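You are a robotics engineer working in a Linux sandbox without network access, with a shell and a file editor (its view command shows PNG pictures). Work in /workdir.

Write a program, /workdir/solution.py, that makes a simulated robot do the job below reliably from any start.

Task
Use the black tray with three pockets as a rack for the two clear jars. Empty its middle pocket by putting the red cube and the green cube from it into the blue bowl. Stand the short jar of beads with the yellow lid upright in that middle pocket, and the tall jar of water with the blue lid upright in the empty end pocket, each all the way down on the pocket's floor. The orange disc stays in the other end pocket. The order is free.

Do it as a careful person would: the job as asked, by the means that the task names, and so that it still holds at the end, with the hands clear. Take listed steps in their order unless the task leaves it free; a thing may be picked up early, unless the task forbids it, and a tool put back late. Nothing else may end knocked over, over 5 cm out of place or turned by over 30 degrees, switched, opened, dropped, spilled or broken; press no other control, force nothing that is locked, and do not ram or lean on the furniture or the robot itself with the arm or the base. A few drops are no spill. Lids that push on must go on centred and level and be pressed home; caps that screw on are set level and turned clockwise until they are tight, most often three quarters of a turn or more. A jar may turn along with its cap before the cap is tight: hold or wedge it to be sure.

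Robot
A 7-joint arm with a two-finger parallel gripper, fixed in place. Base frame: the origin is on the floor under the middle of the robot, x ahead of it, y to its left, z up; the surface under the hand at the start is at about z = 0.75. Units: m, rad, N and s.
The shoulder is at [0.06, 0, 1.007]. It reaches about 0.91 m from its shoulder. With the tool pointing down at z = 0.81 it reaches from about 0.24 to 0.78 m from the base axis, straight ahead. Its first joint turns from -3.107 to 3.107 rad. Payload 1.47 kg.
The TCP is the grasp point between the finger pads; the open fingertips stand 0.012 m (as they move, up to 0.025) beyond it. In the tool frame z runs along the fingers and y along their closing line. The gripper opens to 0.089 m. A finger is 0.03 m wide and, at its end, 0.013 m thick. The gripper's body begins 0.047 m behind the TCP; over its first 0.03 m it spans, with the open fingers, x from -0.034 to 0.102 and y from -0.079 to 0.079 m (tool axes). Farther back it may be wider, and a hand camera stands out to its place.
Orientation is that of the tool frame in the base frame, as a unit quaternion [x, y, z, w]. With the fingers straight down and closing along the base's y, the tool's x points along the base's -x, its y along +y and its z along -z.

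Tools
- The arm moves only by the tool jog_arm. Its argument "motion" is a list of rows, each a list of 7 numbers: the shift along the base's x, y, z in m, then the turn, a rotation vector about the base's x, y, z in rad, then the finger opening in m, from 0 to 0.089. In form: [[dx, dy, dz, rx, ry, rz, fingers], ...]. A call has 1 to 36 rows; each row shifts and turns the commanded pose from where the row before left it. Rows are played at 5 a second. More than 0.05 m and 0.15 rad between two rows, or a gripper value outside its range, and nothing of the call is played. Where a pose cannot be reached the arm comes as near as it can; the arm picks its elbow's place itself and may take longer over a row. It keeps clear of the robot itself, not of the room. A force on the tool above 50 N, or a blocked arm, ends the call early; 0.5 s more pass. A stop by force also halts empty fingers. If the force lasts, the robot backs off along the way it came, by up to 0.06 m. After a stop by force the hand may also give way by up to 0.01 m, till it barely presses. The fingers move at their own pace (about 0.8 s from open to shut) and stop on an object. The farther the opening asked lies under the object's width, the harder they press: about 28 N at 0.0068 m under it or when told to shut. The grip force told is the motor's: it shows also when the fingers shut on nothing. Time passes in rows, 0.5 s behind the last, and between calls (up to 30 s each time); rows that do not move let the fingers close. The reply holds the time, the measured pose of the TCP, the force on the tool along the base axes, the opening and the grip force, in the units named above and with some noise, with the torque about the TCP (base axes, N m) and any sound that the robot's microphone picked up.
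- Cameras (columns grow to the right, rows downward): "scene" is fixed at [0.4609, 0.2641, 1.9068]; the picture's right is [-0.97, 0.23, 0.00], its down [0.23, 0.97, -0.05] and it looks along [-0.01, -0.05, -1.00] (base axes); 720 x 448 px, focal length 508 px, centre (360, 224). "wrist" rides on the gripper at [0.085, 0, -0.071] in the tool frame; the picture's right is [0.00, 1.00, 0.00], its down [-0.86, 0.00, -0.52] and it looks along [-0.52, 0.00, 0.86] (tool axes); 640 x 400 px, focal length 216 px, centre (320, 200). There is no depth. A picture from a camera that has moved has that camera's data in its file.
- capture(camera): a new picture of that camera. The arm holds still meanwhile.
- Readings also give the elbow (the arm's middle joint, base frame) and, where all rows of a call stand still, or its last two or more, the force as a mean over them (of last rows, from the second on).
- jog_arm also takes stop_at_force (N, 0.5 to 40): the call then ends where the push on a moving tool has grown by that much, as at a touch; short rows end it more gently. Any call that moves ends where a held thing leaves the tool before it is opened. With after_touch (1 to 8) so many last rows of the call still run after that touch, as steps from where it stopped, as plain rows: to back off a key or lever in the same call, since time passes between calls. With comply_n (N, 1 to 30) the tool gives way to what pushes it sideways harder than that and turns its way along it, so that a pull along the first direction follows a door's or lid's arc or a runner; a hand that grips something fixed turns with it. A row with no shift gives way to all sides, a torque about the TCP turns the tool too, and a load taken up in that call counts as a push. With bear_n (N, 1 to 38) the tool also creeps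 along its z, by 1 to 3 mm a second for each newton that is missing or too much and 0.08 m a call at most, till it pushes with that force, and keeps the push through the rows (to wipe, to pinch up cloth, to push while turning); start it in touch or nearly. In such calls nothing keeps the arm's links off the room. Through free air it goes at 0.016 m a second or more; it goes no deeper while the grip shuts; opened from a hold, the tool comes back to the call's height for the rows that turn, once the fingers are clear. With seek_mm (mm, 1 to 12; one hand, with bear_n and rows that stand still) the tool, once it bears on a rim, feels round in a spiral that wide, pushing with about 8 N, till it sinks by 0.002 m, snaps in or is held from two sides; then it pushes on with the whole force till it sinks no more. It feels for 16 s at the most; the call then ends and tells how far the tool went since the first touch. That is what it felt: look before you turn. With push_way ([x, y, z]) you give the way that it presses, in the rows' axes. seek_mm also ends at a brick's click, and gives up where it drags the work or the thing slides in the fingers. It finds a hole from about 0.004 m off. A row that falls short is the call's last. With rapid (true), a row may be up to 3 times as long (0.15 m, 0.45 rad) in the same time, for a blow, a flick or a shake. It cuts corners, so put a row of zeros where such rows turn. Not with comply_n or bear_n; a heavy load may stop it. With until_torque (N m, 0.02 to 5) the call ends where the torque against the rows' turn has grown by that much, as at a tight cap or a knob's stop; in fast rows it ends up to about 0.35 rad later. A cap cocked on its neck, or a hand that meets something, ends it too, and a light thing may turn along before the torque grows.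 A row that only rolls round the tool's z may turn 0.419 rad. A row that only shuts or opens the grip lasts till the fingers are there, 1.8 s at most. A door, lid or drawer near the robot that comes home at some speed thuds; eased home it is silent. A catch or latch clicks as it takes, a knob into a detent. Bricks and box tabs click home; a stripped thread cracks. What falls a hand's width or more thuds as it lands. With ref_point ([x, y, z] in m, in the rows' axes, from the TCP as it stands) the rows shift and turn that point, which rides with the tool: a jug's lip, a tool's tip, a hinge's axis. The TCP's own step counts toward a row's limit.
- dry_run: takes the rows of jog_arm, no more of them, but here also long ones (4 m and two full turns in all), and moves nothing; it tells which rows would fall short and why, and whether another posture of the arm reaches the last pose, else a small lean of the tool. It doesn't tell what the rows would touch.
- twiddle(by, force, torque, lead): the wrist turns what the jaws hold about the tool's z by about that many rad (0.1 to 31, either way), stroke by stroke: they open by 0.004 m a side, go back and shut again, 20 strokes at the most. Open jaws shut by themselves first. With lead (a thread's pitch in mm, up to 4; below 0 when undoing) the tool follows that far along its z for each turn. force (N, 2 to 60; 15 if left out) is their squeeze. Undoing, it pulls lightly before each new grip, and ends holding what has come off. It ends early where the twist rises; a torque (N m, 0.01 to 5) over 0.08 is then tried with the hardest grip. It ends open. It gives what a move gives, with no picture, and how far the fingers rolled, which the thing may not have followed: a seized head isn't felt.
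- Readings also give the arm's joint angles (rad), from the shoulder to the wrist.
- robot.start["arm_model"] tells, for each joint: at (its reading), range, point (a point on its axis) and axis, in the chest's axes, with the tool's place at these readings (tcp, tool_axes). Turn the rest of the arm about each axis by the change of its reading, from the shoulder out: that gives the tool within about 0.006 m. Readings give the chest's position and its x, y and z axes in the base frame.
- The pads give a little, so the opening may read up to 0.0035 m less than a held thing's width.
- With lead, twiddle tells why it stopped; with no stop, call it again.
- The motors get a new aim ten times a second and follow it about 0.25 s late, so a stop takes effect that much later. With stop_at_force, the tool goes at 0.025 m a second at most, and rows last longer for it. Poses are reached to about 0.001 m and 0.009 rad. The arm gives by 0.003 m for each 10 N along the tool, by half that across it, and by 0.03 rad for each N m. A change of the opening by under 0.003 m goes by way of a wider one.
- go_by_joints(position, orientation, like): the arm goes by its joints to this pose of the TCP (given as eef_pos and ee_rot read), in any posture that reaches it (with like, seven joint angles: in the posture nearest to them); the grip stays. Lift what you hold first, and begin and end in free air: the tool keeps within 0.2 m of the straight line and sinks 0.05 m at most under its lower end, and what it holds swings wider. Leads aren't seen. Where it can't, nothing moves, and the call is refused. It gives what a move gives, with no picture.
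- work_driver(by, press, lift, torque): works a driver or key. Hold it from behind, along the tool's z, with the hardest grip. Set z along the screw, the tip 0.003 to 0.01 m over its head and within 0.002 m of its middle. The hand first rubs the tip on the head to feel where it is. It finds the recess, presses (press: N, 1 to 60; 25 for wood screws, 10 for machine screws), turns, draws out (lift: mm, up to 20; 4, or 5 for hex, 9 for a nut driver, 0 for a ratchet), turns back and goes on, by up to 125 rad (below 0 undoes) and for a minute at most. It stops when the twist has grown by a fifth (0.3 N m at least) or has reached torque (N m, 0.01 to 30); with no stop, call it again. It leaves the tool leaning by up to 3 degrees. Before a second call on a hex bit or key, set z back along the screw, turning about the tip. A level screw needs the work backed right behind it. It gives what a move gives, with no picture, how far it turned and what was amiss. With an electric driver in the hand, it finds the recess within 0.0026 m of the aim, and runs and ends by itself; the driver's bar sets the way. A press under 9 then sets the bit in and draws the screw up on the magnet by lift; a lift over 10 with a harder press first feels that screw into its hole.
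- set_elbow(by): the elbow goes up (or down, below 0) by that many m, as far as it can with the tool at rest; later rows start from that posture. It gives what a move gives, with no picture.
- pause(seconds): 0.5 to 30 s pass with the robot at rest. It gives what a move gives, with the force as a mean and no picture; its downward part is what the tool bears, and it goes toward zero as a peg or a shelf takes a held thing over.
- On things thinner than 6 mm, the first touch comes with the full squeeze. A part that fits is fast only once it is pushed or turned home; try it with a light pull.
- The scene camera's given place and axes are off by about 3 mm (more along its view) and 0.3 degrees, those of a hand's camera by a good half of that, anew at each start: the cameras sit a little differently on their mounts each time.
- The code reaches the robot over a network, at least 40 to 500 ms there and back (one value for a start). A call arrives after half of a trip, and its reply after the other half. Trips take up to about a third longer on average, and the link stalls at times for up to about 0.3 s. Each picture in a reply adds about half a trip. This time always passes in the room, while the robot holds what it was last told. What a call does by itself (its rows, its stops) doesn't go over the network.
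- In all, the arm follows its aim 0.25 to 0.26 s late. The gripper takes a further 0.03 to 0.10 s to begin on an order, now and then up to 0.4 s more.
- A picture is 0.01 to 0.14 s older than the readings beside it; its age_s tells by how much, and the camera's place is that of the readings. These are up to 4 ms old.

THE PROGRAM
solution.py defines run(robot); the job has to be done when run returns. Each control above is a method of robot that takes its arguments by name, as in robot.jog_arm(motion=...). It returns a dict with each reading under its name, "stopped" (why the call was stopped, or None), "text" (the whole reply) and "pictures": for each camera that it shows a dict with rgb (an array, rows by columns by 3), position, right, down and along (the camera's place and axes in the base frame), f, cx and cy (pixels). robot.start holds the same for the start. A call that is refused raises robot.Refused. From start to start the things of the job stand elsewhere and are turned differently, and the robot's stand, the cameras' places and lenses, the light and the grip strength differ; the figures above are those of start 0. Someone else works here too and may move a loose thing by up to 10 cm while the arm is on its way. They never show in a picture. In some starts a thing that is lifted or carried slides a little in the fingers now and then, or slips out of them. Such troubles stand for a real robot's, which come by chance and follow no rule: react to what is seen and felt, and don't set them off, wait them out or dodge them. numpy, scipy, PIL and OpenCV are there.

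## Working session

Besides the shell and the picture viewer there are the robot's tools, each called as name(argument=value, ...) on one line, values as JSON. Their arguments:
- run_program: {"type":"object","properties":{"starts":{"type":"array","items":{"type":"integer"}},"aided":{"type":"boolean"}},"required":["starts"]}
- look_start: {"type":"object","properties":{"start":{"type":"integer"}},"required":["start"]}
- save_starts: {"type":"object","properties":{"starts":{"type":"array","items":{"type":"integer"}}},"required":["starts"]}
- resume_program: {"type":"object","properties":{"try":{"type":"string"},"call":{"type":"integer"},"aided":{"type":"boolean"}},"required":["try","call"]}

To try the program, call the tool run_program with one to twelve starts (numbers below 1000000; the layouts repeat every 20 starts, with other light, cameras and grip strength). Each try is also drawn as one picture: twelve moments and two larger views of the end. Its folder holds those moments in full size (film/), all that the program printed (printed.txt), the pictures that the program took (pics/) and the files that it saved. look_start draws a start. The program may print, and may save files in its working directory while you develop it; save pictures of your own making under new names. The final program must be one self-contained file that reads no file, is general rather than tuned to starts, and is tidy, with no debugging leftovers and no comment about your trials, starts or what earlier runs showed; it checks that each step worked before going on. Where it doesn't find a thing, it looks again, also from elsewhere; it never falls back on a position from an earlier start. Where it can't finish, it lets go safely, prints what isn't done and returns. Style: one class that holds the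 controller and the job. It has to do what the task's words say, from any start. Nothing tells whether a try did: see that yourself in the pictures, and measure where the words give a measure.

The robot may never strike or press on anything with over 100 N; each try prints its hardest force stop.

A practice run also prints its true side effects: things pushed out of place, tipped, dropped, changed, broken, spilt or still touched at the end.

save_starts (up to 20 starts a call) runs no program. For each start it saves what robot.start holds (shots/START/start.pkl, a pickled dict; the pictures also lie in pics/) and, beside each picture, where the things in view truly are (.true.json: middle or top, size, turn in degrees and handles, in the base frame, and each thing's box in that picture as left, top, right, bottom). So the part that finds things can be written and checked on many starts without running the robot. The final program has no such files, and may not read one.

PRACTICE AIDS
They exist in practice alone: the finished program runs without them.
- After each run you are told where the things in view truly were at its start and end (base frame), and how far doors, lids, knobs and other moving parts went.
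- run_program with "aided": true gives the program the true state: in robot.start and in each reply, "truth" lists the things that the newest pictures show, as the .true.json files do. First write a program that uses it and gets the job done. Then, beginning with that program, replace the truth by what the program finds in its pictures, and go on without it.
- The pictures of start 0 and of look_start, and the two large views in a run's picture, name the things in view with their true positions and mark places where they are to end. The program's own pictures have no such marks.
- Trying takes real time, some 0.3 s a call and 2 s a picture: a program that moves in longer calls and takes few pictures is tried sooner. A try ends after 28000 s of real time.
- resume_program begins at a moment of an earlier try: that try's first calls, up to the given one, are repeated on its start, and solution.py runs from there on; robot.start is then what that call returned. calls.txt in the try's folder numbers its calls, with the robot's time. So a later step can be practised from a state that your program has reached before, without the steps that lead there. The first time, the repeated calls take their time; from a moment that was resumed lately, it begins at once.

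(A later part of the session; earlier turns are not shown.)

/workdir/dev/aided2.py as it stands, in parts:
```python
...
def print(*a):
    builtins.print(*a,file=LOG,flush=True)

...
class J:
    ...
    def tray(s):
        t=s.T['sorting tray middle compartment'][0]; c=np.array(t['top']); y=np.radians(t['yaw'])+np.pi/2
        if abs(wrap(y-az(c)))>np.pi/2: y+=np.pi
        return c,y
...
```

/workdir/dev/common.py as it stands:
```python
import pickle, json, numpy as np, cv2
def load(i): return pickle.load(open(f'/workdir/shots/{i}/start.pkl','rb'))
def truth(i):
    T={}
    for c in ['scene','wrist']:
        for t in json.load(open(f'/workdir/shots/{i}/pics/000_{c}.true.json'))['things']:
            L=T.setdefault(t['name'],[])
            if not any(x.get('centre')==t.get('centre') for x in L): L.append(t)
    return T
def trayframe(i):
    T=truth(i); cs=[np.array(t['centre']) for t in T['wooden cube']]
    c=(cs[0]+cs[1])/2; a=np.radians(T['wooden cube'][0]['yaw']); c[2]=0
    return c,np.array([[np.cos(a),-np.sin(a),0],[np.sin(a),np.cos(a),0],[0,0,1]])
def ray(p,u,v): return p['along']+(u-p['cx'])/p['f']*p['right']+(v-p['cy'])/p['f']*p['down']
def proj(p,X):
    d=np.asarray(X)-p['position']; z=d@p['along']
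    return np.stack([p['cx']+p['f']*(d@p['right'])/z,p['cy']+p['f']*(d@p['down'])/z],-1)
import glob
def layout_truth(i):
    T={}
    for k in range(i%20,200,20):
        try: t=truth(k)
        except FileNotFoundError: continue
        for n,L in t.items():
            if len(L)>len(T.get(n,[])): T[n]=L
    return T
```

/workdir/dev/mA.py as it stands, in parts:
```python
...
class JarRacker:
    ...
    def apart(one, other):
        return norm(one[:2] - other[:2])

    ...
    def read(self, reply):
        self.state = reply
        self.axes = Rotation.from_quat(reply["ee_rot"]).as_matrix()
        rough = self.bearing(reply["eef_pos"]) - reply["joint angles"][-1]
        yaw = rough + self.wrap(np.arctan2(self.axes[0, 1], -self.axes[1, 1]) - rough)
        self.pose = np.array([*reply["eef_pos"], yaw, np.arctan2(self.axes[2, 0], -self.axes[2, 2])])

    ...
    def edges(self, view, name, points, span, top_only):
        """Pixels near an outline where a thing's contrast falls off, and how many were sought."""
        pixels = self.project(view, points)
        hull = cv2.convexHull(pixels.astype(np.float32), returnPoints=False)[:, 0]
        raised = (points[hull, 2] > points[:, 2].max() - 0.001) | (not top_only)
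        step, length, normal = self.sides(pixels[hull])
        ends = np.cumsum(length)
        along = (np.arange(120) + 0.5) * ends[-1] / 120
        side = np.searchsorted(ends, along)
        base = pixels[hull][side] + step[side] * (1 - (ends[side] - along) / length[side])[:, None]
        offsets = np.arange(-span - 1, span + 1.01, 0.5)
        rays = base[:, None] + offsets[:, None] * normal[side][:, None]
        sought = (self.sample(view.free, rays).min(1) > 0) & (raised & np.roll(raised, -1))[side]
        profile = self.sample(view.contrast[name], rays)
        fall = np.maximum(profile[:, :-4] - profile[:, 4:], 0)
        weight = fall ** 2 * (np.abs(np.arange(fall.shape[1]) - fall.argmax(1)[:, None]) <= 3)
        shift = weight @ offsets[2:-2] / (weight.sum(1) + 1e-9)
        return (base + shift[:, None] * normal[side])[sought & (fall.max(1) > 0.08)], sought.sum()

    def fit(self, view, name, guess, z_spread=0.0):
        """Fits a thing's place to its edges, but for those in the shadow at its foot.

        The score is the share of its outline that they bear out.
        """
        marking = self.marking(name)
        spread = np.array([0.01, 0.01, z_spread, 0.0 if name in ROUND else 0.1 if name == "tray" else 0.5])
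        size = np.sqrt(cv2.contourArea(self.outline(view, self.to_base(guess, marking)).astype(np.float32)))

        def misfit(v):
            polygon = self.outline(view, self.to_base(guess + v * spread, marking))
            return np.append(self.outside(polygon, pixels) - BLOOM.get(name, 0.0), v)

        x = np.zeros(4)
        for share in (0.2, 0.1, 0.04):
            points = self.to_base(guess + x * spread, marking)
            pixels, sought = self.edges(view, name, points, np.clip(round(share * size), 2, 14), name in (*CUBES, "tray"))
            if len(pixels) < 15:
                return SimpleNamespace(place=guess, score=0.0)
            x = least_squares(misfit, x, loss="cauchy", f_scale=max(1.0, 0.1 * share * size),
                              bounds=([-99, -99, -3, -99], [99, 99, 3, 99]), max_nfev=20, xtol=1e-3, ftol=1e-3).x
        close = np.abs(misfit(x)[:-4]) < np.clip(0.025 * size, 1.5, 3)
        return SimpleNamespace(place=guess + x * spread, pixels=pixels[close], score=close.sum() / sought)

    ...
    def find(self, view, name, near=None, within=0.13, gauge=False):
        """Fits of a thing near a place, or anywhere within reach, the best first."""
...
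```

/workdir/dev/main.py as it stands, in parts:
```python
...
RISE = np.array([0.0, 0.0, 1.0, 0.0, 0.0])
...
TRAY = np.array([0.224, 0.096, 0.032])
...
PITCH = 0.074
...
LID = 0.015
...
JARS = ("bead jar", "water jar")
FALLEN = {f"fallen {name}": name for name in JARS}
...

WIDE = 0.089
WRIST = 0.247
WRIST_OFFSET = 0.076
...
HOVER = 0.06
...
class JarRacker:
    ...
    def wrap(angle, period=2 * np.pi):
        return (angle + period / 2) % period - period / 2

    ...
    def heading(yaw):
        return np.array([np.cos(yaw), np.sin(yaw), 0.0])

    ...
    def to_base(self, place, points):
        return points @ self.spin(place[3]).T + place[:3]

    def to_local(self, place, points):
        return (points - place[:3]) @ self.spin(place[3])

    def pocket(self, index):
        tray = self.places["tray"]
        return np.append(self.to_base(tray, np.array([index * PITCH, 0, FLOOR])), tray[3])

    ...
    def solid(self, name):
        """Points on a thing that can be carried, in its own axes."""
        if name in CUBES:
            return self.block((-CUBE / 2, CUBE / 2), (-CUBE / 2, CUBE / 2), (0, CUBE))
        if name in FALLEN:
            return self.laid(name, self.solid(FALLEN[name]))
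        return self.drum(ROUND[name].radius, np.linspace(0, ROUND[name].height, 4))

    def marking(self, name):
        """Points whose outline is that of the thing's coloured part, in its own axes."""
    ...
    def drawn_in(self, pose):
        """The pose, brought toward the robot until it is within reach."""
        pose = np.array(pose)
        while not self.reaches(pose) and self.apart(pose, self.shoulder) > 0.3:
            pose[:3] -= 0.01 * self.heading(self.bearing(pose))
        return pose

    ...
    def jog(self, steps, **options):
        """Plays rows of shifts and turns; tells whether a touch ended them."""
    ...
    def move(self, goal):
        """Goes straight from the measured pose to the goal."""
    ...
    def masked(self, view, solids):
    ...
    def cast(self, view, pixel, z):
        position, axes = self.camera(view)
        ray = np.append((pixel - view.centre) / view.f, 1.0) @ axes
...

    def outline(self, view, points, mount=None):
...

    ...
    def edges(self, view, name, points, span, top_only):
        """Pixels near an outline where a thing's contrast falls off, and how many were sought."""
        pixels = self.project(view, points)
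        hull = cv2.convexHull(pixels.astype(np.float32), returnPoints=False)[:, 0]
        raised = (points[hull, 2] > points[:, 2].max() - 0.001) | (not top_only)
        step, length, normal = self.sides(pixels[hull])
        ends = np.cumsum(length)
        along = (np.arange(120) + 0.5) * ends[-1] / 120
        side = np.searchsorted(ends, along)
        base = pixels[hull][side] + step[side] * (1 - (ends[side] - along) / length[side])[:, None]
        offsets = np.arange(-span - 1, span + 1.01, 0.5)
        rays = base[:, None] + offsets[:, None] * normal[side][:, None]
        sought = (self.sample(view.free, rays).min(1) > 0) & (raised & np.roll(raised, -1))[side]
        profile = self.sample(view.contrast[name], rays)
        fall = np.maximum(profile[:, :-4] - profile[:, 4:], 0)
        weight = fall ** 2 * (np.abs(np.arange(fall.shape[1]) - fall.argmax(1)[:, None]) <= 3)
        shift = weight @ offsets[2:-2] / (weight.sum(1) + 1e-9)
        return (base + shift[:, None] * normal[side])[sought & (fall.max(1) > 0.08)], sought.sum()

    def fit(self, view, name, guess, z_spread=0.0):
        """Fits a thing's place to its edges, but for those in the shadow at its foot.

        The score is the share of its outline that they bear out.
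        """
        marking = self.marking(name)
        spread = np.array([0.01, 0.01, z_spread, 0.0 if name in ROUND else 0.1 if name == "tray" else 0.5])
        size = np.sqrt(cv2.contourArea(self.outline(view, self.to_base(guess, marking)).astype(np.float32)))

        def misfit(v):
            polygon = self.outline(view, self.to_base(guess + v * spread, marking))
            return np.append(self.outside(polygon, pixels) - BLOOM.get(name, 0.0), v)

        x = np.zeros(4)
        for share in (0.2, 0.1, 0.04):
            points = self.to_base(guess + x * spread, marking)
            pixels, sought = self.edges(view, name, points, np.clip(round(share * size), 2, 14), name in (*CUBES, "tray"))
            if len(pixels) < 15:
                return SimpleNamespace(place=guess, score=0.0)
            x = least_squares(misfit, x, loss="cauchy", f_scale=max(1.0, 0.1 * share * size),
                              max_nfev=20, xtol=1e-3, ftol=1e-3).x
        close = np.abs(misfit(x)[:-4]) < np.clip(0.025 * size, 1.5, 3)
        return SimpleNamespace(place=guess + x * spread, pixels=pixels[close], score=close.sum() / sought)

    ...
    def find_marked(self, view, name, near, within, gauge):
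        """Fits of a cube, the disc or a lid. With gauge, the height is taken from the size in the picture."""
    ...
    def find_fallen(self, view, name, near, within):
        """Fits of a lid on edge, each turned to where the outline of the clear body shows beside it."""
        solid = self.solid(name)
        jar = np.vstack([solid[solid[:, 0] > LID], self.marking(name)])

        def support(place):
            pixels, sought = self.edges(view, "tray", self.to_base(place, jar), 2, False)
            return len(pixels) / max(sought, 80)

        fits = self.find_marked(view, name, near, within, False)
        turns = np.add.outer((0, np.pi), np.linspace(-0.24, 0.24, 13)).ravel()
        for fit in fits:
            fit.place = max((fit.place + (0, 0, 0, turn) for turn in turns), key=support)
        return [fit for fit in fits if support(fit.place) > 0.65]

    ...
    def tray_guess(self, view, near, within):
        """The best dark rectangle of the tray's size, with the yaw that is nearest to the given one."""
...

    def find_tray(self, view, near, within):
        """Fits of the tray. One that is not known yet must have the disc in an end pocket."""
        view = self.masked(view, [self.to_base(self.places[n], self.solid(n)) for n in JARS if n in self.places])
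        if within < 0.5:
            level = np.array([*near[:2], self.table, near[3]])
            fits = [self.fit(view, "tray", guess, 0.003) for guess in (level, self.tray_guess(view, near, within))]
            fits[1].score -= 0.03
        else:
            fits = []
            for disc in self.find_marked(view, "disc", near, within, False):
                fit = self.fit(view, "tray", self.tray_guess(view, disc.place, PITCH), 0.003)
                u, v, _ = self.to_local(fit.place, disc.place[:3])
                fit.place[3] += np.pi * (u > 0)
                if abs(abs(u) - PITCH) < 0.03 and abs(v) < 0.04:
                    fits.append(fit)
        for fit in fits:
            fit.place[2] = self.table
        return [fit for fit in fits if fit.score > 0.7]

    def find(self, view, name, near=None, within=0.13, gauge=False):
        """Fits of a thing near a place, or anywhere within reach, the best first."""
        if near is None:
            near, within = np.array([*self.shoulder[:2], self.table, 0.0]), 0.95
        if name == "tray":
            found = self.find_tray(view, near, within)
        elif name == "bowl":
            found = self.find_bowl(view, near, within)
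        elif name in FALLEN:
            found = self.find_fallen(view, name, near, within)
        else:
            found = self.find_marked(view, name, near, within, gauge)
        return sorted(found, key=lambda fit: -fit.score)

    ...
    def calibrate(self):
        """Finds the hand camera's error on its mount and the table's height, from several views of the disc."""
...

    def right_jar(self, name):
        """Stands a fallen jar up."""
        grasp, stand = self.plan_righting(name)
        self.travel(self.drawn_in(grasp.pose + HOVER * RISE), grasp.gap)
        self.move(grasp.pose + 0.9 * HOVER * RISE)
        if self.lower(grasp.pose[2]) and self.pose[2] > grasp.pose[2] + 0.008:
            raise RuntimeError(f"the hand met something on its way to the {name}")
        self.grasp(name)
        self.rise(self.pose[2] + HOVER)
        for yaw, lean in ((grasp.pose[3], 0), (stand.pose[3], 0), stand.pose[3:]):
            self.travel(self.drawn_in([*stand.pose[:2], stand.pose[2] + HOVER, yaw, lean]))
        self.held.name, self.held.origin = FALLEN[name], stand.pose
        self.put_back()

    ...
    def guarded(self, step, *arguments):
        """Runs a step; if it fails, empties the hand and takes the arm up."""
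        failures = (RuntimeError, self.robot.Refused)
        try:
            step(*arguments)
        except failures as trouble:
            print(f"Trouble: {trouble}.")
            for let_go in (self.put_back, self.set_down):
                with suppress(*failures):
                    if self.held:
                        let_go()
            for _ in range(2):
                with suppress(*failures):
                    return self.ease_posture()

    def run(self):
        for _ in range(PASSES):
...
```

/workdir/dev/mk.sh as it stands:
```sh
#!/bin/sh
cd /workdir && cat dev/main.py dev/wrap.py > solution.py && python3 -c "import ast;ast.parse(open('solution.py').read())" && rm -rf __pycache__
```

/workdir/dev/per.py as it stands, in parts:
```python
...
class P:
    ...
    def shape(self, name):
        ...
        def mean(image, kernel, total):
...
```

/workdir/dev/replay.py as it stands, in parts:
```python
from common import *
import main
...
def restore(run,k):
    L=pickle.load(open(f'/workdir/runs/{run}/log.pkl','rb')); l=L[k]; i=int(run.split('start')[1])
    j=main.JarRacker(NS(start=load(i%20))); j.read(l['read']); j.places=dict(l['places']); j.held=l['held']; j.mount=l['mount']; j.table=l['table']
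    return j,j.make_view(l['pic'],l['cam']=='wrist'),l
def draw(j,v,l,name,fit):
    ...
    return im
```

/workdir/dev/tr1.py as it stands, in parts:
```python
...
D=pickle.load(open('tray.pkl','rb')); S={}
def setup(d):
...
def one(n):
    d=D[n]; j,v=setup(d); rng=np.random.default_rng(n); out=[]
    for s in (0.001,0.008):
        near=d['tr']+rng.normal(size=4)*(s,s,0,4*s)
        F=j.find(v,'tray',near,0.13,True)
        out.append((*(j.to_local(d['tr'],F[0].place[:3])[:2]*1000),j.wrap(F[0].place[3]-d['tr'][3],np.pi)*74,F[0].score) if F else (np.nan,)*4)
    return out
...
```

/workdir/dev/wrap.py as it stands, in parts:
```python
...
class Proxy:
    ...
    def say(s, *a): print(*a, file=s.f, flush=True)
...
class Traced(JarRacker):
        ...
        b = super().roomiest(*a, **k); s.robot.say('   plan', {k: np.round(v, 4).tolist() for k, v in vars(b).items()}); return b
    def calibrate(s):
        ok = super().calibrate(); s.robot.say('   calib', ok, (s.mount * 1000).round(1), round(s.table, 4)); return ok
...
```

```bash
cd /workdir/dev && python3 - <<'EOF'
s=open('mA.py').read()
c=s.replace('''        weight = fall ** 2 * (np.abs(np.arange(fall.shape[1]) - fall.argmax(1)[:, None]) <= 3)
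''','''        peak = (fall / (1 - 3 * np.minimum(profile[:, 4:], 0))).argmax(1)
        weight = fall ** 2 * (np.abs(np.arange(fall.shape[1]) - peak[:, None]) <= 3)
''')
assert c!=s
open('mC.py','w').write(c)
EOF
OMP_NUM_THREADS=1 python3 tr1.py mC 20
cat > tr2.py <<'EOF'
from tr1 import *
def two(n):
    d=D[n]; j,v=setup(d); rng=np.random.default_rng(n); out=[]
    for s in range(12):
        near=d['tr']+rng.normal(size=4)*(.005,.005,0,.02)
        F=j.find(v,'tray',near,0.13,True)
        out.append(f'{j.apart(F[0].place,d["tr"])*1000:.0f}/{F[0].score:.2f}' if F else '--')
    return d['run'],d['k'],' '.join(out)
with Pool(2) as p:
    for r in p.map(two,[n for n,d in enumerate(D) if '017_start102' in d['run']]): print(*r)
EOF
for m in mA mC; do OMP_NUM_THREADS=1 python3 tr2.py $m; done
```

```text
loc 0 72 miss 2 rms [0.57 0.58 0.12] p95 [1.1 1.  0.2] max [1.8 1.2 0.3] n>2.5 0 score [0.89 0.96 1.  ]
loc 1 72 miss 2 rms [1.02 0.58 0.11] p95 [1.2 1.  0.2] max [7.1 1.3 0.3] n>2.5 1 score [0.88 0.96 1.  ]
appr 0 22 miss 1 rms [0.72 0.82 0.46] p95 [1.3 1.2 0.7] max [1.7 1.7 1.9] n>2.5 0 score [0.85 0.98 1.  ]
appr 1 22 miss 1 rms [9.8  0.92 0.45] p95 [1.3 1.2 0.8] max [44.8  2.6  1.8] n>2.5 1 score [0.79 0.97 1.  ]
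rack 0 63 miss 0 rms [0.62 0.57 0.22] p95 [1.1 1.  0.3] max [1.4 1.2 1. ] n>2.5 0 score [0.88 0.98 1.  ]
rack 1 63 miss 0 rms [0.62 0.58 0.22] p95 [1.1 1.  0.5] max [1.4 1.3 0.9] n>2.5 0 score [0.89 0.97 1.  ]
shot 0 33 miss 0 rms [9.62 1.91 0.77] p95 [17.2  3.7  0.8] max [42.4  5.1  4. ] n>2.5 13 score [0.84 1.   1.  ]
shot 1 33 miss 0 rms [10.33  1.88  0.55] p95 [22.5  3.7  1.1] max [38.9  5.1  2.3] n>2.5 19 score [0.84 1.   1.  ]
18
009_start12 1 loc 1 [[9.3, 0.7, 0.1, 0.9], [9.3, 0.7, 0.1, 0.9]]
010_start61 1 loc 43 [[2.5, -3.6, -0.2, 0.8], [7.8, -3.7, -0.3, 0.8]]
010_start63 49 loc 55 [[0.2, -0.5, -0.3, 1.0], [-7.1, -0.5, -0.3, 0.9]]
010_start63 52 appr 57 [[nan, nan, nan, nan], [44.8, -2.6, -1.8, 0.8]]
shot3 0 shot 189 [[-32.0, 2.0, -0.2, 0.8], [-36.3, 2.5, 1.5, 0.8]]
shot8 0 shot 191 [[0.9, 1.4, -0.1, 1.0], [11.2, 1.4, -0.2, 1.0]]
shot18 0 shot 194 [[-7.4, -2.9, -1.0, 1.0], [-7.8, -2.8, -0.8, 1.0]]
shot23 0 shot 196 [[1.5, -2.1, -0.6, 1.0], [4.8, 0.8, 0.6, 1.0]]
shot26 0 shot 198 [[6.0, -0.8, -0.1, 1.0], [6.0, -0.8, -0.1, 1.0]]
shot31 0 shot 200 [[-6.9, 0.9, -0.3, 1.0], [-6.4, 0.9, -0.3, 1.0]]
shot33 0 shot 201 [[-1.3, 0.9, -0.4, 1.0], [8.0, 0.9, -0.4, 1.0]]
shot42 0 shot 204 [[1.7, -5.1, 0.3, 1.0], [1.7, -5.1, 0.3, 1.0]]
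shot50 0 shot 207 [[1.4, -0.9, -0.2, 1.0], [-4.9, -0.9, -0.1, 1.0]]
shot305 0 shot 211 [[-0.8, -0.3, 0.0, 1.0], [13.3, -0.3, 0.1, 1.0]]
shot315 0 shot 214 [[-42.4, -1.1, -4.0, 0.9], [-38.9, -0.7, -2.3, 0.9]]
shot316 0 shot 215 [[-5.2, 2.0, 0.4, 1.0], [-5.2, 2.0, 0.4, 1.0]]
shot327 0 shot 219 [[-1.6, -4.5, 0.0, 1.0], [-1.6, -4.5, 0.0, 1.0]]
shot331 0 shot 220 [[-0.2, -1.7, -0.3, 1.0], [7.1, -1.6, -0.2, 1.0]]
017_start102 0 2/0.79 2/0.79 2/0.78 2/0.79 2/0.80 2/0.79 2/0.78 2/0.78 2/0.80 2/0.80 2/0.80 2/0.78
017_start102 1 1/0.83 1/0.83 1/0.83 1/0.83 1/0.83 1/0.83 1/0.83 1/0.83 1/0.80 1/0.83 1/0.83 1/0.84
017_start102 13 1/0.76 1/0.76 1/0.76 1/0.76 1/0.76 1/0.76 1/0.73 1/0.78 1/0.78 1/0.78 1/0.78 1/0.76
017_start102 31 1/0.87 1/0.87 1/0.87 1/0.87 1/0.87 1/0.87 1/0.87 1/0.87 1/0.87 1/0.87 1/0.86 1/0.87
017_start102 48 1/0.82 1/0.80 1/0.80 1/0.82 1/0.80 1/0.80 1/0.81 1/0.80 1/0.81 1/0.79 1/0.80 1/0.79
017_start102 61 1/0.79 1/0.79 1/0.79 1/0.79 1/0.78 1/0.78 1/0.78 1/0.78 1/0.79 1/0.79 1/0.79 1/0.78
017_start102 65 1/0.83 1/0.82 1/0.80 1/0.83 1/0.83 1/0.83 1/0.83 1/0.83 1/0.83 1/0.83 1/0.83 1/0.83
017_start102 0 2/0.91 1/0.90 2/0.91 2/0.90 1/0.89 2/0.91 1/0.89 1/0.91 2/0.91 2/0.91 1/0.91 1/0.91
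017_start102 1 1/0.84 1/0.84 1/0.84 1/0.84 1/0.84 1/0.84 1/0.84 1/0.84 1/0.84 1/0.84 1/0.84 1/0.84
017_start102 13 1/0.91 1/0.92 1/0.91 1/0.91 1/0.92 1/0.92 1/0.91 1/0.92 1/0.91 1/0.91 1/0.91 1/0.92
017_start102 31 1/0.89 1/0.89 1/0.89 1/0.89 1/0.89 1/0.89 1/0.89 1/0.89 1/0.89 1/0.89 1/0.89 1/0.89
017_start102 48 1/0.93 1/0.93 1/0.93 1/0.93 1/0.93 1/0.93 1/0.94 1/0.93 1/0.93 1/0.93 1/0.93 1/0.93
017_start102 61 1/0.88 1/0.88 1/0.88 1/0.88 1/0.88 1/0.88 1/0.88 1/0.88 1/0.87 1/0.88 1/0.88 1/0.88
017_start102 65 1/0.89 1/0.89 1/0.89 1/0.89 1/0.89 1/0.89 1/0.89 1/0.89 1/0.89 1/0.89 1/0.89 1/0.89
```

```bash
cd /workdir/dev && cp mC.py main.py && cat > tr3.py <<'EOF'
import sys; ns=list(map(int,sys.argv[1:])); sys.argv=sys.argv[:1]
from tr1 import *
from replay import draw
ims=[]
for n in ns:
    d=D[n]; j,v=setup(d); rng=np.random.default_rng(n); rng.normal(size=4)
    near=d['tr']+rng.normal(size=4)*(.008,.008,0,.032); F=j.find(v,'tray',near,0.13,True); print([(round(j.apart(f.place,d['tr'])*1000),round(f.score,2)) for f in F])
    ims.append(cv2.resize(draw(j,v,d,'tray',F[0]),None,fx=.5,fy=.5,interpolation=cv2.INTER_AREA))
cv2.imwrite('s.png',np.vstack([np.hstack(ims[i:i+2]) for i in range(0,len(ims),2)]))
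EOF
python3 tr3.py 57 55 189 214
```

```text
[(45, np.float64(0.76)), (2, np.float64(0.76))]
[(7, np.float64(0.94)), (22, np.float64(0.89))]
[(36, np.float64(0.82))]
[(39, np.float64(0.87))]
```

View /workdir/dev/s.png

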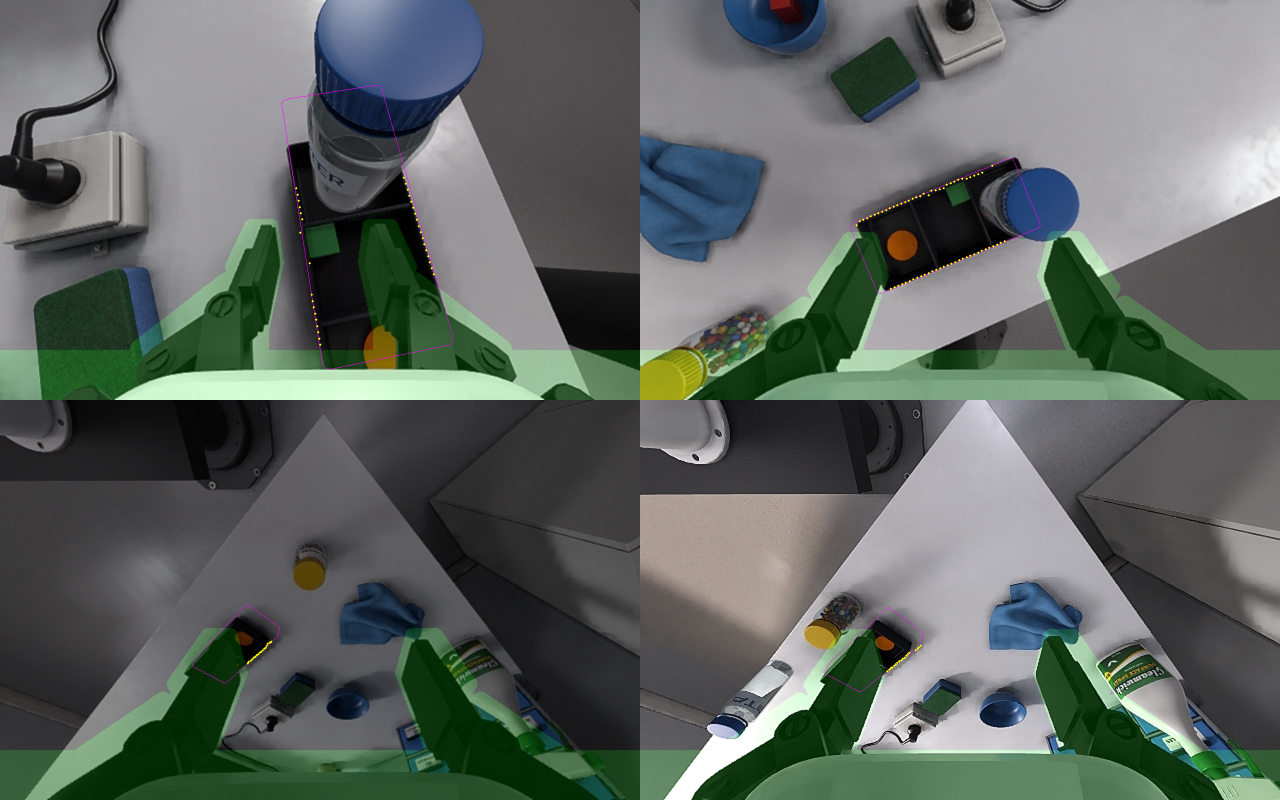

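```bash
cd /workdir/dev && python3 - <<'EOF'
p='main.py'; s=open(p).read()
a=s.index('    def find_tray(self'); b=s.index('    def find(self, view')
s=s[:a]+'''    def find_tray(self, view, near, within):
        """Fits of the tray. One that is not known yet must have the disc in an end pocket."""
        view = self.masked(view, [self.to_base(self.places[n], self.solid(n)) for n in JARS if n in self.places])
        if within < 0.5:
            level = np.array([*near[:2], self.table, near[3]])
            fits = [self.fit(view, "tray", guess, 0.001) for guess in (level, self.tray_guess(view, near, within))]
            fits[1].score -= 0.03
            for fit in fits:
                if fit.score and not self.shows_an_end(view, fit):
                    fit.place[:3] -= self.to_local(level, fit.place[:3])[0] * self.heading(level[3])
        else:
            fits = []
            for disc in self.find_marked(view, "disc", near, within, False):
                fit = self.fit(view, "tray", self.tray_guess(view, disc.place, PITCH), 0.001)
                u, v, _ = self.to_local(fit.place, disc.place[:3])
                fit.place[3] += np.pi * (u > 0)
                if abs(abs(u) - PITCH) < 0.03 and abs(v) < 0.04:
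                    fits.append(fit)
        for fit in fits:
            fit.place[2] = self.table
        return [fit for fit in fits if fit.score > 0.7]

    def shows_an_end(self, view, fit):
        """Tells whether a fit of the tray rests on a short side too, without which it is loose lengthwise."""
        rim = np.array([self.cast(view, pixel, fit.place[2] + TRAY[2]) for pixel in fit.pixels])
        return (np.abs(self.to_local(fit.place, rim)[:, 1]) < 0.04).sum() > 3

'''+s[b:]
s=s.replace('''                              bounds=([-99, -99, -3, -99], [99, 99, 3, 99]), max_nfev=20, xtol=1e-3, ftol=1e-3).x''','''                              bounds=(-limit, limit), max_nfev=20, xtol=1e-3, ftol=1e-3).x''')
s=s.replace('''        size = np.sqrt(cv2.contourArea(self.outline(view, self.to_base(guess, marking))''','''        limit = np.array([np.inf, np.inf, 3, np.inf])
        size = np.sqrt(cv2.contourArea(self.outline(view, self.to_base(guess, marking))''')
s=s.replace('''        """Pixels near an outline where a thing's contrast falls off, and how many were sought."""''','''        """Pixels near an outline where a thing's contrast falls off, and how many were sought.

        A fall into shade outweighs a like fall into light, which may be the edge of the thing's shadow.
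        """''')
open(p,'w').write(s)
s=open('tr1.py').read()
s=s.replace("for s in (0.001,0.008):","for s in (0.0005,0.008):")
open('tr1.py','w').write(s)
EOF
cp tray_all.pkl tray.pkl; OMP_NUM_THREADS=1 python3 tr1.py main 14
```

```text
multiprocessing.pool.RemoteTraceback: 
"""
Traceback (most recent call last):
  File "/workdir/dev/tr1.py", line 14, in one
    F=j.find(v,'tray',near,0.13,True)
  File "/workdir/dev/main.py", line 734, in find
    found = self.find_tray(view, near, within)
  File "/workdir/dev/main.py", line 710, in find_tray
    if fit.score and not self.shows_an_end(view, fit):
                         ~~~~~~~~~~~~~~~~~^^^^^^^^^^^
  File "/workdir/dev/main.py", line 726, in shows_an_end
    rim = np.array([self.cast(view, pixel, fit.place[2] + TRAY[2]) for pixel in fit.pixels])
                                                                                ^^^^^^^^^^
AttributeError: 'types.SimpleNamespace' object has no attribute 'pixels'
"""

The above exception was the direct cause of the following exception:

Traceback (most recent call last):
  File "/workdir/dev/tr1.py", line 18, in <module>
    with Pool(2) as p: R=np.array(p.map(one,range(len(D))))
                                  ~~~~~^^^^^^^^^^^^^^^^^^^
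AttributeError: 'types.SimpleNamespace' object has no attribute 'pixels'
```

```bash
cd /workdir/dev && sed -i 's/if fit.score and not self.shows_an_end/if fit.score > 0 and not self.shows_an_end/' main.py && OMP_NUM_THREADS=1 python3 tr1.py main 14
```

```text
loc 0 276 miss 15 rms [0.57 0.56 0.14] p95 [1.1 1.  0.3] max [1.8 1.5 1.1] n>2.5 0 score [0.9  0.97 1.  ]
loc 1 276 miss 13 rms [1.2  0.56 0.14] p95 [1.2 1.  0.3] max [10.7  1.5  1. ] n>2.5 6 score [0.9  0.97 1.  ]
appr 0 75 miss 2 rms [0.58 0.63 0.2 ] p95 [1.  1.  0.4] max [1.3 1.6 0.8] n>2.5 0 score [0.85 0.98 1.  ]
appr 1 75 miss 1 rms [3.55 0.72 0.22] p95 [1.4 1.2 0.4] max [25.8  2.9  0.8] n>2.5 4 score [0.81 0.95 1.  ]
rack 0 63 miss 0 rms [0.62 0.58 0.23] p95 [1.1 1.  0.5] max [1.4 1.2 0.9] n>2.5 0 score [0.88 0.95 1.  ]
rack 1 63 miss 0 rms [0.61 0.56 0.23] p95 [1.1 1.  0.5] max [1.4 1.3 0.9] n>2.5 0 score [0.89 0.97 1.  ]
shot 0 94 miss 0 rms [2.19 1.81 0.31] p95 [4.6 3.4 0.6] max [8.1 5.1 1.2] n>2.5 31 score [0.82 1.   1.  ]
shot 1 94 miss 0 rms [3.17 1.8  0.48] p95 [5.4 3.4 0.6] max [16.7  5.3  3.9] n>2.5 37 score [0.87 1.   1.  ]
21
009_start12 1 loc 1 [[9.3, 0.7, 0.0, 0.9], [9.3, 0.7, 0.0, 0.9]]
009_start17 53 loc 50 [[0.3, 1.0, 0.4, 1.0], [10.7, 1.2, 0.4, 1.0]]
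010_start61 11 appr 114 [[-0.9, -1.0, 0.1, 0.9], [0.5, -2.9, 0.1, 0.9]]
010_start63 44 loc 149 [[0.6, -0.6, -0.2, 1.0], [2.9, -0.5, -0.2, 1.0]]
010_start63 47 loc 150 [[-0.3, -0.5, -0.2, 1.0], [6.4, -0.2, -0.2, 1.0]]
010_start63 48 appr 151 [[-0.3, -0.7, -0.2, 0.8], [-15.0, -0.6, -0.2, 0.8]]
010_start63 49 loc 152 [[-0.3, -0.5, -0.3, 1.0], [-5.8, 0.1, -0.3, 1.0]]
010_start63 51 loc 154 [[0.5, -0.4, -0.3, 1.0], [6.5, -0.4, -0.3, 1.0]]
010_start63 52 appr 155 [[nan, nan, nan, nan], [25.8, -1.3, -0.7, 0.8]]
010_start63 56 appr 159 [[0.3, -0.5, 0.2, 1.0], [3.7, -0.5, 0.2, 1.0]]
014_start80 29 loc 284 [[nan, nan, nan, nan], [6.9, -0.2, -0.1, 1.0]]
shot8 0 shot 508 [[0.9, 1.4, -0.1, 1.0], [7.3, 1.4, -0.1, 1.0]]
shot18 0 shot 518 [[-8.1, -2.8, -0.8, 1.0], [-4.7, -2.9, -0.8, 1.0]]
shot23 0 shot 522 [[4.8, 0.8, 0.6, 1.0], [4.7, 0.8, 0.6, 1.0]]
```

```bash
cd /workdir/dev && cat > f5.py <<'EOF'
from replay import *
import glob
from main import *
for d in sorted(glob.glob('/workdir/runs/01[5-7]_*')):
    run=d.split('/')[-1]; L=pickle.load(open(d+'/log.pkl','rb'))
    for k,l in enumerate(L):
        if l['held'] or l['cam']!='wrist': continue
        for name,jar in FALLEN.items():
            T=l['T'].get(jar); Ld=l['T'].get(jar+' lid')
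            if not T or T[0]['tilt']<80 or not Ld or Ld[0]['centre'][2]>.79: continue
            c=np.array(T[0]['centre']); lid=np.array(Ld[0]['centre']); yaw=np.arctan2(*(c-lid)[1::-1])
            if np.linalg.norm(l['pose'][:2]-lid[:2])>.15 or l['pose'][2]>1.0: continue
            j,v,l=restore(run,k); tr=np.array([*lid[:2],j.table,yaw])
            solid=j.solid(name); pts=np.vstack([solid[solid[:,0]>LID],j.marking(name)])
            def support(place):
                pixels,sought=j.edges(v,'tray',j.to_base(place,pts),2,False); return len(pixels)/max(sought,80)
            F=j.find_marked(v,name,tr,.1,False); out=[]
            for f in F:
                turns=np.linspace(-.24,.24,13); a=j.wrap(f.place[3]-yaw,np.pi)+yaw
                out.append(f"e{j.apart(f.place,tr)*1000:.0f} dyaw{a-yaw:.2f} s{f.score:.2f} sup {max(support(np.append(f.place[:3],a+t)) for t in turns):.2f} vs {max(support(np.append(f.place[:3],a+t+np.pi)) for t in turns):.2f}")
            print(run[2:],k,jar[:4],out,f'true sup {support(tr):.2f}')
EOF
python3 f5.py
```

```text
5_start100 20 wate ['e2 dyaw-0.02 s0.90 sup 0.97 vs 0.28'] true sup 0.97
5_start100 21 wate ['e2 dyaw-0.02 s0.76 sup 0.97 vs 0.26'] true sup 0.93
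5_start101 20 wate ['e0 dyaw-0.04 s0.88 sup 0.95 vs 0.33'] true sup 0.94
5_start101 21 wate ['e0 dyaw-0.05 s0.93 sup 0.89 vs 0.35'] true sup 0.90
5_start102 20 wate ['e1 dyaw-0.03 s0.90 sup 0.97 vs 0.40'] true sup 0.97
5_start102 21 wate ['e2 dyaw-0.17 s0.82 sup 0.96 vs 0.42'] true sup 0.96
5_start107 20 wate ['e2 dyaw-0.03 s0.80 sup 0.93 vs 0.34'] true sup 0.93
5_start107 21 wate ['e3 dyaw0.11 s0.82 sup 0.94 vs 0.36'] true sup 0.87
5_start110 22 wate ['e1 dyaw0.02 s0.83 sup 0.99 vs 0.36'] true sup 0.99
5_start110 23 wate ['e0 dyaw0.01 s0.90 sup 0.98 vs 0.29'] true sup 0.98
6_start100 14 bead ['e1 dyaw-0.01 s0.86 sup 0.97 vs 0.27'] true sup 0.96
6_start100 27 bead ['e2 dyaw-0.18 s0.70 sup 0.96 vs 0.27'] true sup 0.95
6_start100 33 wate ['e1 dyaw0.01 s0.80 sup 0.93 vs 0.42'] true sup 0.92
6_start100 46 wate ['e1 dyaw-0.00 s0.89 sup 0.89 vs 0.35'] true sup 0.91
6_start101 17 wate ['e1 dyaw-0.00 s0.84 sup 0.93 vs 0.39'] true sup 0.93
6_start107 14 bead ['e1 dyaw-0.03 s0.87 sup 0.80 vs 0.34'] true sup 0.75
7_start101 17 wate ['e0 dyaw-0.01 s0.81 sup 0.94 vs 0.39'] true sup 0.94
7_start101 18 wate ['e0 dyaw0.01 s0.85 sup 0.92 vs 0.42'] true sup 0.92
7_start101 19 wate ['e1 dyaw-0.02 s0.88 sup 0.93 vs 0.40'] true sup 0.90
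7_start101 20 wate ['e2 dyaw-0.01 s0.81 sup 0.93 vs 0.30'] true sup 0.95
7_start101 21 wate ['e2 dyaw-0.01 s0.81 sup 0.94 vs 0.30'] true sup 0.96
7_start101 22 wate ['e1 dyaw0.00 s0.87 sup 0.97 vs 0.24'] true sup 0.96
7_start101 24 wate ['e1 dyaw-0.01 s0.86 sup 0.97 vs 0.23'] true sup 0.97
7_start101 25 wate ['e1 dyaw-0.01 s0.86 sup 0.94 vs 0.23'] true sup 0.97
7_start102 14 bead ['e2 dyaw0.03 s0.86 sup 0.62 vs 0.21'] true sup 0.63
7_start102 15 bead ['e2 dyaw0.05 s0.89 sup 0.63 vs 0.19'] true sup 0.63
7_start102 18 bead ['e1 dyaw0.01 s0.89 sup 0.64 vs 0.21'] true sup 0.65
7_start102 27 bead ['e2 dyaw-0.16 s0.82 sup 0.46 vs 0.21'] true sup 0.44
7_start102 30 bead ['e3 dyaw-0.17 s0.83 sup 0.55 vs 0.21'] true sup 0.42
7_start102 34 bead ['e2 dyaw0.02 s0.87 sup 0.63 vs 0.19'] true sup 0.64
7_start102 39 bead ['e2 dyaw0.02 s0.86 sup 0.64 vs 0.19'] true sup 0.66
7_start102 44 bead ['e3 dyaw-0.18 s0.85 sup 0.53 vs 0.21'] true sup 0.43
7_start102 47 bead ['e3 dyaw-0.17 s0.81 sup 0.54 vs 0.20'] true sup 0.41
7_start102 51 bead ['e1 dyaw0.01 s0.87 sup 0.64 vs 0.19'] true sup 0.64
7_start102 56 bead ['e1 dyaw0.01 s0.84 sup 0.67 vs 0.20'] true sup 0.62
7_start102 62 wate ['e2 dyaw-0.05 s0.83 sup 0.90 vs 0.34'] true sup 0.90
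7_start102 63 wate ['e2 dyaw-0.06 s0.84 sup 0.90 vs 0.34'] true sup 0.93
7_start102 64 wate ['e1 dyaw0.01 s0.90 sup 0.93 vs 0.25'] true sup 0.93
7_start102 66 wate ['e1 dyaw-0.00 s0.88 sup 0.93 vs 0.28'] true sup 0.92
7_start102 67 wate ['e1 dyaw-0.00 s0.88 sup 0.93 vs 0.33'] true sup 0.92
7_start105 14 bead ['e0 dyaw0.04 s0.81 sup 0.71 vs 0.26'] true sup 0.71
7_start105 15 bead ['e1 dyaw0.03 s0.79 sup 0.78 vs 0.23'] true sup 0.75
7_start105 21 wate ['e0 dyaw-0.04 s0.78 sup 0.93 vs 0.38'] true sup 0.95
7_start105 22 wate ['e1 dyaw-0.03 s0.80 sup 0.95 vs 0.36'] true sup 0.94
7_start105 23 wate ['e1 dyaw-0.00 s0.88 sup 0.87 vs 0.28'] true sup 0.85
7_start107 14 bead ['e1 dyaw-0.02 s0.80 sup 0.82 vs 0.33'] true sup 0.73
7_start107 15 bead ['e1 dyaw-0.02 s0.85 sup 0.82 vs 0.33'] true sup 0.72
7_start110 16 bead ['e1 dyaw-0.03 s0.84 sup 0.78 vs 0.27'] true sup 0.80
7_start110 17 bead ['e1 dyaw-0.01 s0.78 sup 0.79 vs 0.27'] true sup 0.80
7_start110 23 wate ['e2 dyaw-0.02 s0.73 sup 0.97 vs 0.17'] true sup 1.00
7_start110 24 wate ['e2 dyaw0.01 s0.75 sup 0.96 vs 0.17'] true sup 0.96
7_start110 25 wate ['e1 dyaw0.01 s0.86 sup 0.99 vs 0.14'] true sup 0.98
7_start110 26 wate ['e3 dyaw0.01 s0.72 sup 0.84 vs 0.17'] true sup 0.88
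7_start110 27 wate ['e2 dyaw-0.00 s0.71 sup 0.85 vs 0.17'] true sup 0.86
7_start110 28 wate ['e1 dyaw0.01 s0.85 sup 0.94 vs 0.15'] true sup 0.92
7_start110 30 wate ['e2 dyaw0.01 s0.85 sup 0.88 vs 0.17'] true sup 0.87
7_start110 31 wate ['e2 dyaw0.01 s0.85 sup 0.90 vs 0.16'] true sup 0.92
7_start110 32 wate ['e0 dyaw0.01 s0.85 sup 0.84 vs 0.41'] true sup 0.85
7_start110 33 wate ['e0 dyaw0.00 s0.86 sup 0.84 vs 0.39'] true sup 0.83
7_start110 34 wate ['e1 dyaw0.00 s0.87 sup 0.85 vs 0.29'] true sup 0.86
7_start110 36 wate ['e1 dyaw0.00 s0.87 sup 0.88 vs 0.29'] true sup 0.86
7_start110 37 wate ['e1 dyaw-0.00 s0.87 sup 0.87 vs 0.29'] true sup 0.88
```

```bash
cd /workdir && sed -i 's/if support(fit.place) > 0.65\]/if support(fit.place) > 0.55]/' dev/main.py; for s in 101 110; do echo == $s; sed -n '/TOPPLE water/,$p' runs/017_start$s/log.txt | grep -v "move<\|shift<" | cut -c1-150 | head -48; done
```

```text
== 101
TOPPLE water jar [ 0.457  0.229  0.872  1.014 -0.546]
56 set_fingers<topple<work 1 t 110.9 [0.458, 0.2291, 0.8719] j [0.1, 0.6, 0.7, 1.7, -0.5, 1.6, -0.1] e 1.2268 F [0.8, 0.8, 0.4] g 0.0889  
ATTEMPT water jar
  MOVED water jar [-0.151  0.166 -0.043] to [0.466, 0.262, 0.781] tilt 90 tcp [0.276 0.34  0.951] held None
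60 PIC 16 wrist observe<locate<attempt
   see! tray [ 0.2967  0.3689  0.7508 -0.7867] 0.97 err [-0.3  0.9]
   see green cube [0.2809 0.3523 0.7543 0.7801] 0.87 err [-0.1  0.3]
63 PIC 17 wrist observe<locate<attempt
   miss! water jar
65 PIC 18 wrist observe<locate<attempt
   see! fallen water jar [0.4951 0.3246 0.7508 4.293 ] 0.85 err [ 0.1 -0.4]
67 PIC 19 wrist observe<locate<attempt
   see! fallen water jar [0.4959 0.3261 0.7508 4.3004] 0.88 err [0.9 1.1]
   plan {'score': -inf, 'room': -inf}
   plan {'score': 0.0037, 'room': 0.0691, 'pose': [0.4686, 0.2638, 0.8708, 0.5733, -0.7208], 'gap': 0.089}
   plan {'score': 0.0033, 'room': 0.0204, 'pose': [0.4865, 0.3046, 0.7818, 1.1588, -0.5], 'gap': 0.089}
   plan {'score': 0.0019, 'room': 0.0691, 'pose': [0.4686, 0.2638, 0.8708, 0.5733, 1.0708], 'gap': 0.089}
72 set_fingers<grasp<right_jar 1 t 137.7 [0.4856, 0.3045, 0.7818] j [0.2, 0.9, 0.7, 1.4, -0.7, 1.6, -0.1] e 1.1518 F [-0.3, 0.3, -0.1] g 0.0613  
83 set_fingers<release<set_down 1 t 158.9 [0.47, 0.2634, 0.8672] j [0.9, 0.4, -0.4, 2.8, -0.1, -1.1, 0.2] e 1.2559 F [-0.3, 0.4, 0.6] g 0.0694  
  MOVED water jar [0.01 0.   0.  ] to [0.476, 0.262, 0.781] tilt 90 tcp [0.441 0.244 0.981] held None
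87 PIC 20 wrist observe<locate<attempt
   miss! water jar
89 PIC 21 wrist observe<locate<attempt
   see! fallen water jar [0.4184 0.2236 0.7508 0.5725] 0.81 err [1.4 0.6]
91 PIC 22 wrist observe<locate<attempt
   see! fallen water jar [0.418  0.2232 0.7508 0.5858] 0.87 err [1.  0.2]
ATTEMPT water jar
94 PIC 23 wrist observe<locate<attempt
   see! tray [ 0.2969  0.3687  0.7508 -0.7864] 0.95 err [-0.1  0.7]
97 PIC 24 wrist observe<locate<attempt
   miss! water jar
99 PIC 25 wrist observe<locate<attempt
   see! fallen water jar [0.418  0.2228 0.7508 0.6132] 0.86 err [ 1.  -0.2]
   plan {'score': -0.0024, 'room': -0.0015, 'pose': [0.4372, 0.2363, 0.7818, 0.6132, 0.85], 'gap': 0.089}
   plan {'score': 0.0037, 'room': 0.0691, 'pose': [0.4736, 0.2619, 0.8708, 0.5645, -0.7208], 'gap': 0.089}
   plan {'score': -inf, 'room': -inf}
   plan {'score': 0.0019, 'room': 0.0691, 'pose': [0.4736, 0.2619, 0.8708, 0.5645, 1.0708], 'gap': 0.089}
   plan {'score': -0.0032, 'room': -0.0021, 'pose': [0.4372, 0.2363, 0.7818, 0.6132, 1.0], 'gap': 0.089}
   plan {'score': 0.0036, 'room': 0.0698, 'pose': [0.4736, 0.2619, 0.8708, 0.5645, -0.5708], 'gap': 0.089}
   plan {'score': -inf, 'room': -inf}
   plan {'score': 0.0018, 'room': 0.0662, 'pose': [0.4736, 0.2619, 0.8708, 0.5645, 1.2208], 'gap': 0.089}
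   plan {'score': -0.005, 'room': -0.0039, 'pose': [0.4372, 0.2363, 0.7818, 0.6132, 1.15], 'gap': 0.089}
   plan {'score': 0.0034, 'room': 0.0709, 'pose': [0.4736, 0.2619, 0.8708, 0.5645, -0.4208], 'gap': 0.089}
   plan {'score': -inf, 'room': -inf}
   plan {'score': 0.0016, 'room': 0.0577, 'pose': [0.4736, 0.2619, 0.8708, 0.5645, 1.3708], 'gap': 0.089}
   plan {'score': 0.0023, 'room': 0.007, 'pose': [0.4372, 0.2363, 0.7818, 0.6132, 0.7], 'gap': 0.089}
   plan {'score': 0.0037, 'room': 0.0688, 'pose': [0.4736, 0.2619, 0.8708, -0.0355, -0.8708], 'gap': 0.089}
104 set_fingers<grasp<right_jar 1 t 188.8 [0.437, 0.2371, 0.7824] j [1.3, 0.5, -0.9, 2.7, -0.6, -0.8, 0.6] e 1.2413 F [0.0, -1.1, 0.1] g 0.0599  
== 110
TOPPLE water jar [ 0.587  0.062  0.872 -0.965 -0.544]
89 set_fingers<topple<work 1 t 142.3 [0.587, 0.0628, 0.8719] j [0.4, 0.7, -0.6, 1.5, 0.7, 1.5, 0.6] e 1.213 F [-0.5, -0.9, 0.3] g 0.0886  [('heard', '
ATTEMPT water jar
  MOVED water jar [-0.009  0.015 -0.043] to [0.598, 0.028, 0.781] tilt 90 tcp [0.441 0.244 0.952] held None
93 PIC 22 wrist observe<locate<attempt
   see! tray [ 0.4726  0.2624  0.7509 -0.7853] 0.96 err [-1.4  0.4]
96 PIC 23 wrist observe<locate<attempt
   miss! water jar
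98 PIC 24 wrist observe<locate<attempt
   see! fallen water jar [ 0.6296 -0.0327  0.7509  2.0722] 0.75 err [-1.4  1.3]
100 PIC 25 wrist observe<locate<attempt
   see! fallen water jar [ 0.6301 -0.034   0.7509  2.0661] 0.86 err [-0.9  0. ]
   plan {'score': 0.0015, 'room': 0.1535, 'pose': [0.6189, -0.0133, 0.7819, 2.0661, 0.85], 'gap': 0.089}
   plan {'score': 0.0035, 'room': 0.1263, 'pose': [0.5978, 0.0259, 0.8709, -0.8516, -0.7208], 'gap': 0.089}
105 set_fingers<grasp<right_jar 1 t 168.2 [0.6171, -0.0129, 0.7818] j [2.3, -1.4, -2.0, 1.1, -0.4, 1.6, -2.0] e 1.0338 F [1.3, -0.8, 0.2] g 0.061  
116 set_fingers<release<set_down 1 t 190.7 [0.5969, 0.025, 0.8687] j [2.5, -1.0, -2.3, 1.3, -0.1, 1.6, 0.9] e 1.1476 F [0.9, 0.7, 0.0] g 0.0685  [('he
  MOVED water jar [ 0.012 -0.017  0.   ] to [0.61, 0.011, 0.781] tilt 90 tcp [0.558 0.022 0.981] held None
120 PIC 26 wrist observe<locate<attempt
   miss! water jar
122 PIC 27 wrist observe<locate<attempt
   see! fallen water jar [ 0.6539 -0.0412  0.7509  2.2825] 0.71 err [-2.1  0.8]
124 PIC 28 wrist observe<locate<attempt
   see! fallen water jar [ 0.6546 -0.0422  0.7509  2.2592] 0.85 err [-1.4 -0.2]
ATTEMPT water jar
127 PIC 29 wrist observe<locate<attempt
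   see! tray [ 0.4725  0.2622  0.7509 -0.7853] 0.96 err [-1.5  0.2]
130 PIC 30 wrist observe<locate<attempt
   miss! water jar
132 PIC 31 wrist observe<locate<attempt
   see! fallen water jar [ 0.6542 -0.0419  0.7509  2.2942] 0.85 err [-1.8  0.1]
   plan {'score': -inf, 'room': -inf}
   plan {'score': 0.0035, 'room': 0.147, 'pose': [0.6092, 0.0091, 0.8709, -0.8831, -0.7208], 'gap': 0.089}
   plan {'score': 0.0033, 'room': 0.191, 'pose': [0.6387, -0.0243, 0.7819, -0.8474, -0.5], 'gap': 0.089}
   plan {'score': 0.0019, 'room': 0.0747, 'pose': [0.6092, 0.0091, 0.8709, 0.0169, 1.0708], 'gap': 0.089}
137 set_fingers<grasp<right_jar 1 t 219.2 [0.6401, -0.0219, 0.7827] j [2.5, -1.1, -2.3, 1.2, -0.4, 1.4, 0.9] e 1.1064 F [0.3, 0.8, 0.2] g 0.0597  
148 set_fingers<release<set_down 1 t 237.7 [0.6084, 0.0096, 0.8695] j [1.7, -1.1, -1.7, 2.4, -2.7, 0.7, 1.7] e 1.1394 F [0.9, 0.7, -0.2] g 0.0675  
  MOVED water jar [0.003 0.007 0.   ] to [0.613, 0.018, 0.781] tilt 90 tcp [0.573 0.006 0.98 ] held None
152 PIC 32 wrist observe<locate<attempt
   miss! water jar
154 PIC 33 wrist observe<locate<attempt
   see! fallen water jar [0.5426 0.0169 0.7509 0.0553] 0.86 err [-0.4 -0.1]
156 PIC 34 wrist observe<locate<attempt
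   see! fallen water jar [0.5419 0.0168 0.7509 0.0155] 0.87 err [-1.1 -0.2]
ATTEMPT water jar
159 PIC 35 wrist observe<locate<attempt
   see! tray [ 0.4725  0.2624  0.7509 -0.7855] 0.96 err [-1.5  0.4]
162 PIC 36 wrist observe<locate<attempt
   miss! water jar
```

```bash
cd /workdir && python3 - <<'EOF'
import glob,pickle,numpy as np,sys
sys.path.insert(0,'dev')
M={}
for d in sorted(glob.glob('runs/014_*')):
    for l in pickle.load(open(d+'/log.pkl','rb')):
        M.setdefault(l['held'].name if l['held'] else None,[]).append(list(l['read']['moment'])+list(l['read']['contact_force']))
for k,v in M.items(): print(k,len(v),np.mean(v,0).round(3),np.std(v,0).round(3))
print({k:v for k,v in l['read'].items()})
EOF
```

```text
None 406 [ 0.    -0.     0.001 -0.019 -0.018  0.025] [0.021 0.021 0.02  0.509 0.507 0.505]
red cube 12 [ 0.009  0.01   0.005 -0.217 -0.317 -0.017] [0.014 0.028 0.016 0.389 0.404 0.558]
green cube 13 [ 0.    -0.008  0.003  0.177 -0.031  0.054] [0.016 0.013 0.021 0.394 0.481 0.62 ]
bead jar 12 [-0.006  0.007  0.004  0.225  0.133 -1.042] [0.023 0.016 0.024 0.567 0.576 0.409]
water jar 11 [ 1.400e-02  4.000e-03  2.000e-03 -0.000e+00 -1.910e-01 -3.691e+00] [0.02  0.022 0.02  0.416 0.504 0.432]
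{'stopped': None, 'time_s': 171.7, 'eef_pos': [0.4398, 0.5975, 0.9521], 'ee_rot': [0.845, 0.462, 0.237, -0.127], 'contact_force': [0.1, -0.2, -0.2], 'moment': [0.04, -0.02, -0.01], 'finger_gap': 0.0887, 'grip_force': 0.1, 'joint angles': [0.632, 0.534, 0.443, 1.628, -0.428, 0.504, 0.279], 'elbow': [0.2004, 0.1309, 1.234], "joints allow a turn about the tool's z of": [3.665, -3.665], 'chest position': [-0.0, -0.0, 1.0069], 'chest axes': [[1.0, 0.0, 0.0], [0.0, 1.0, 0.0], [0.0, 0.0, 1.0]]}
```

```bash
cd /workdir && python3 - <<'EOF'
p='dev/main.py'; s=open(p).read()
s=s.replace('''    def right_jar(self, name):
        """Stands a fallen jar up."""''','''    def slant(self):
        """How far the held jar's foot hangs out toward the hand's heading, in rad, by the torque of its weight."""
        torques = []
        for _ in range(6):
            self.jog(np.zeros((1, 6)))
            torques.append(self.state["moment"] @ self.axes[:, 1])
        return np.clip(-np.mean(torques) / SWAY, -0.7, 0.7)

    def right_jar(self, name):
        """Stands a fallen jar up. It may sag in the fingers, so it is set plumb by feel before it is put down."""''')
s=s.replace('''        self.held.name, self.held.origin = FALLEN[name], stand.pose
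''','''        for _ in range(2):
            stand.pose[4] -= self.slant()
            self.move(self.drawn_in(stand.pose + HOVER * RISE))
        self.held.name, self.held.origin = FALLEN[name], stand.pose
''')
s=s.replace('''WIDE = 0.089
''','''# The torque of the hanging water jar about its grip, in N m for each rad that it is out of plumb.
SWAY = 0.17

WIDE = 0.089
''')
open(p,'w').write(s)
p='dev/wrap.py'; s=open(p).read()
s=s.replace("    def calibrate(s):","    def slant(s):\n        a = super().slant(); s.robot.say('   slant', round(a, 2)); return a\n    def calibrate(s):")
open(p,'w').write(s)
EOF
cat dev/main.py dev/wrap.py dev/test_topple.py > solution.py
```

```text
(no output)
```

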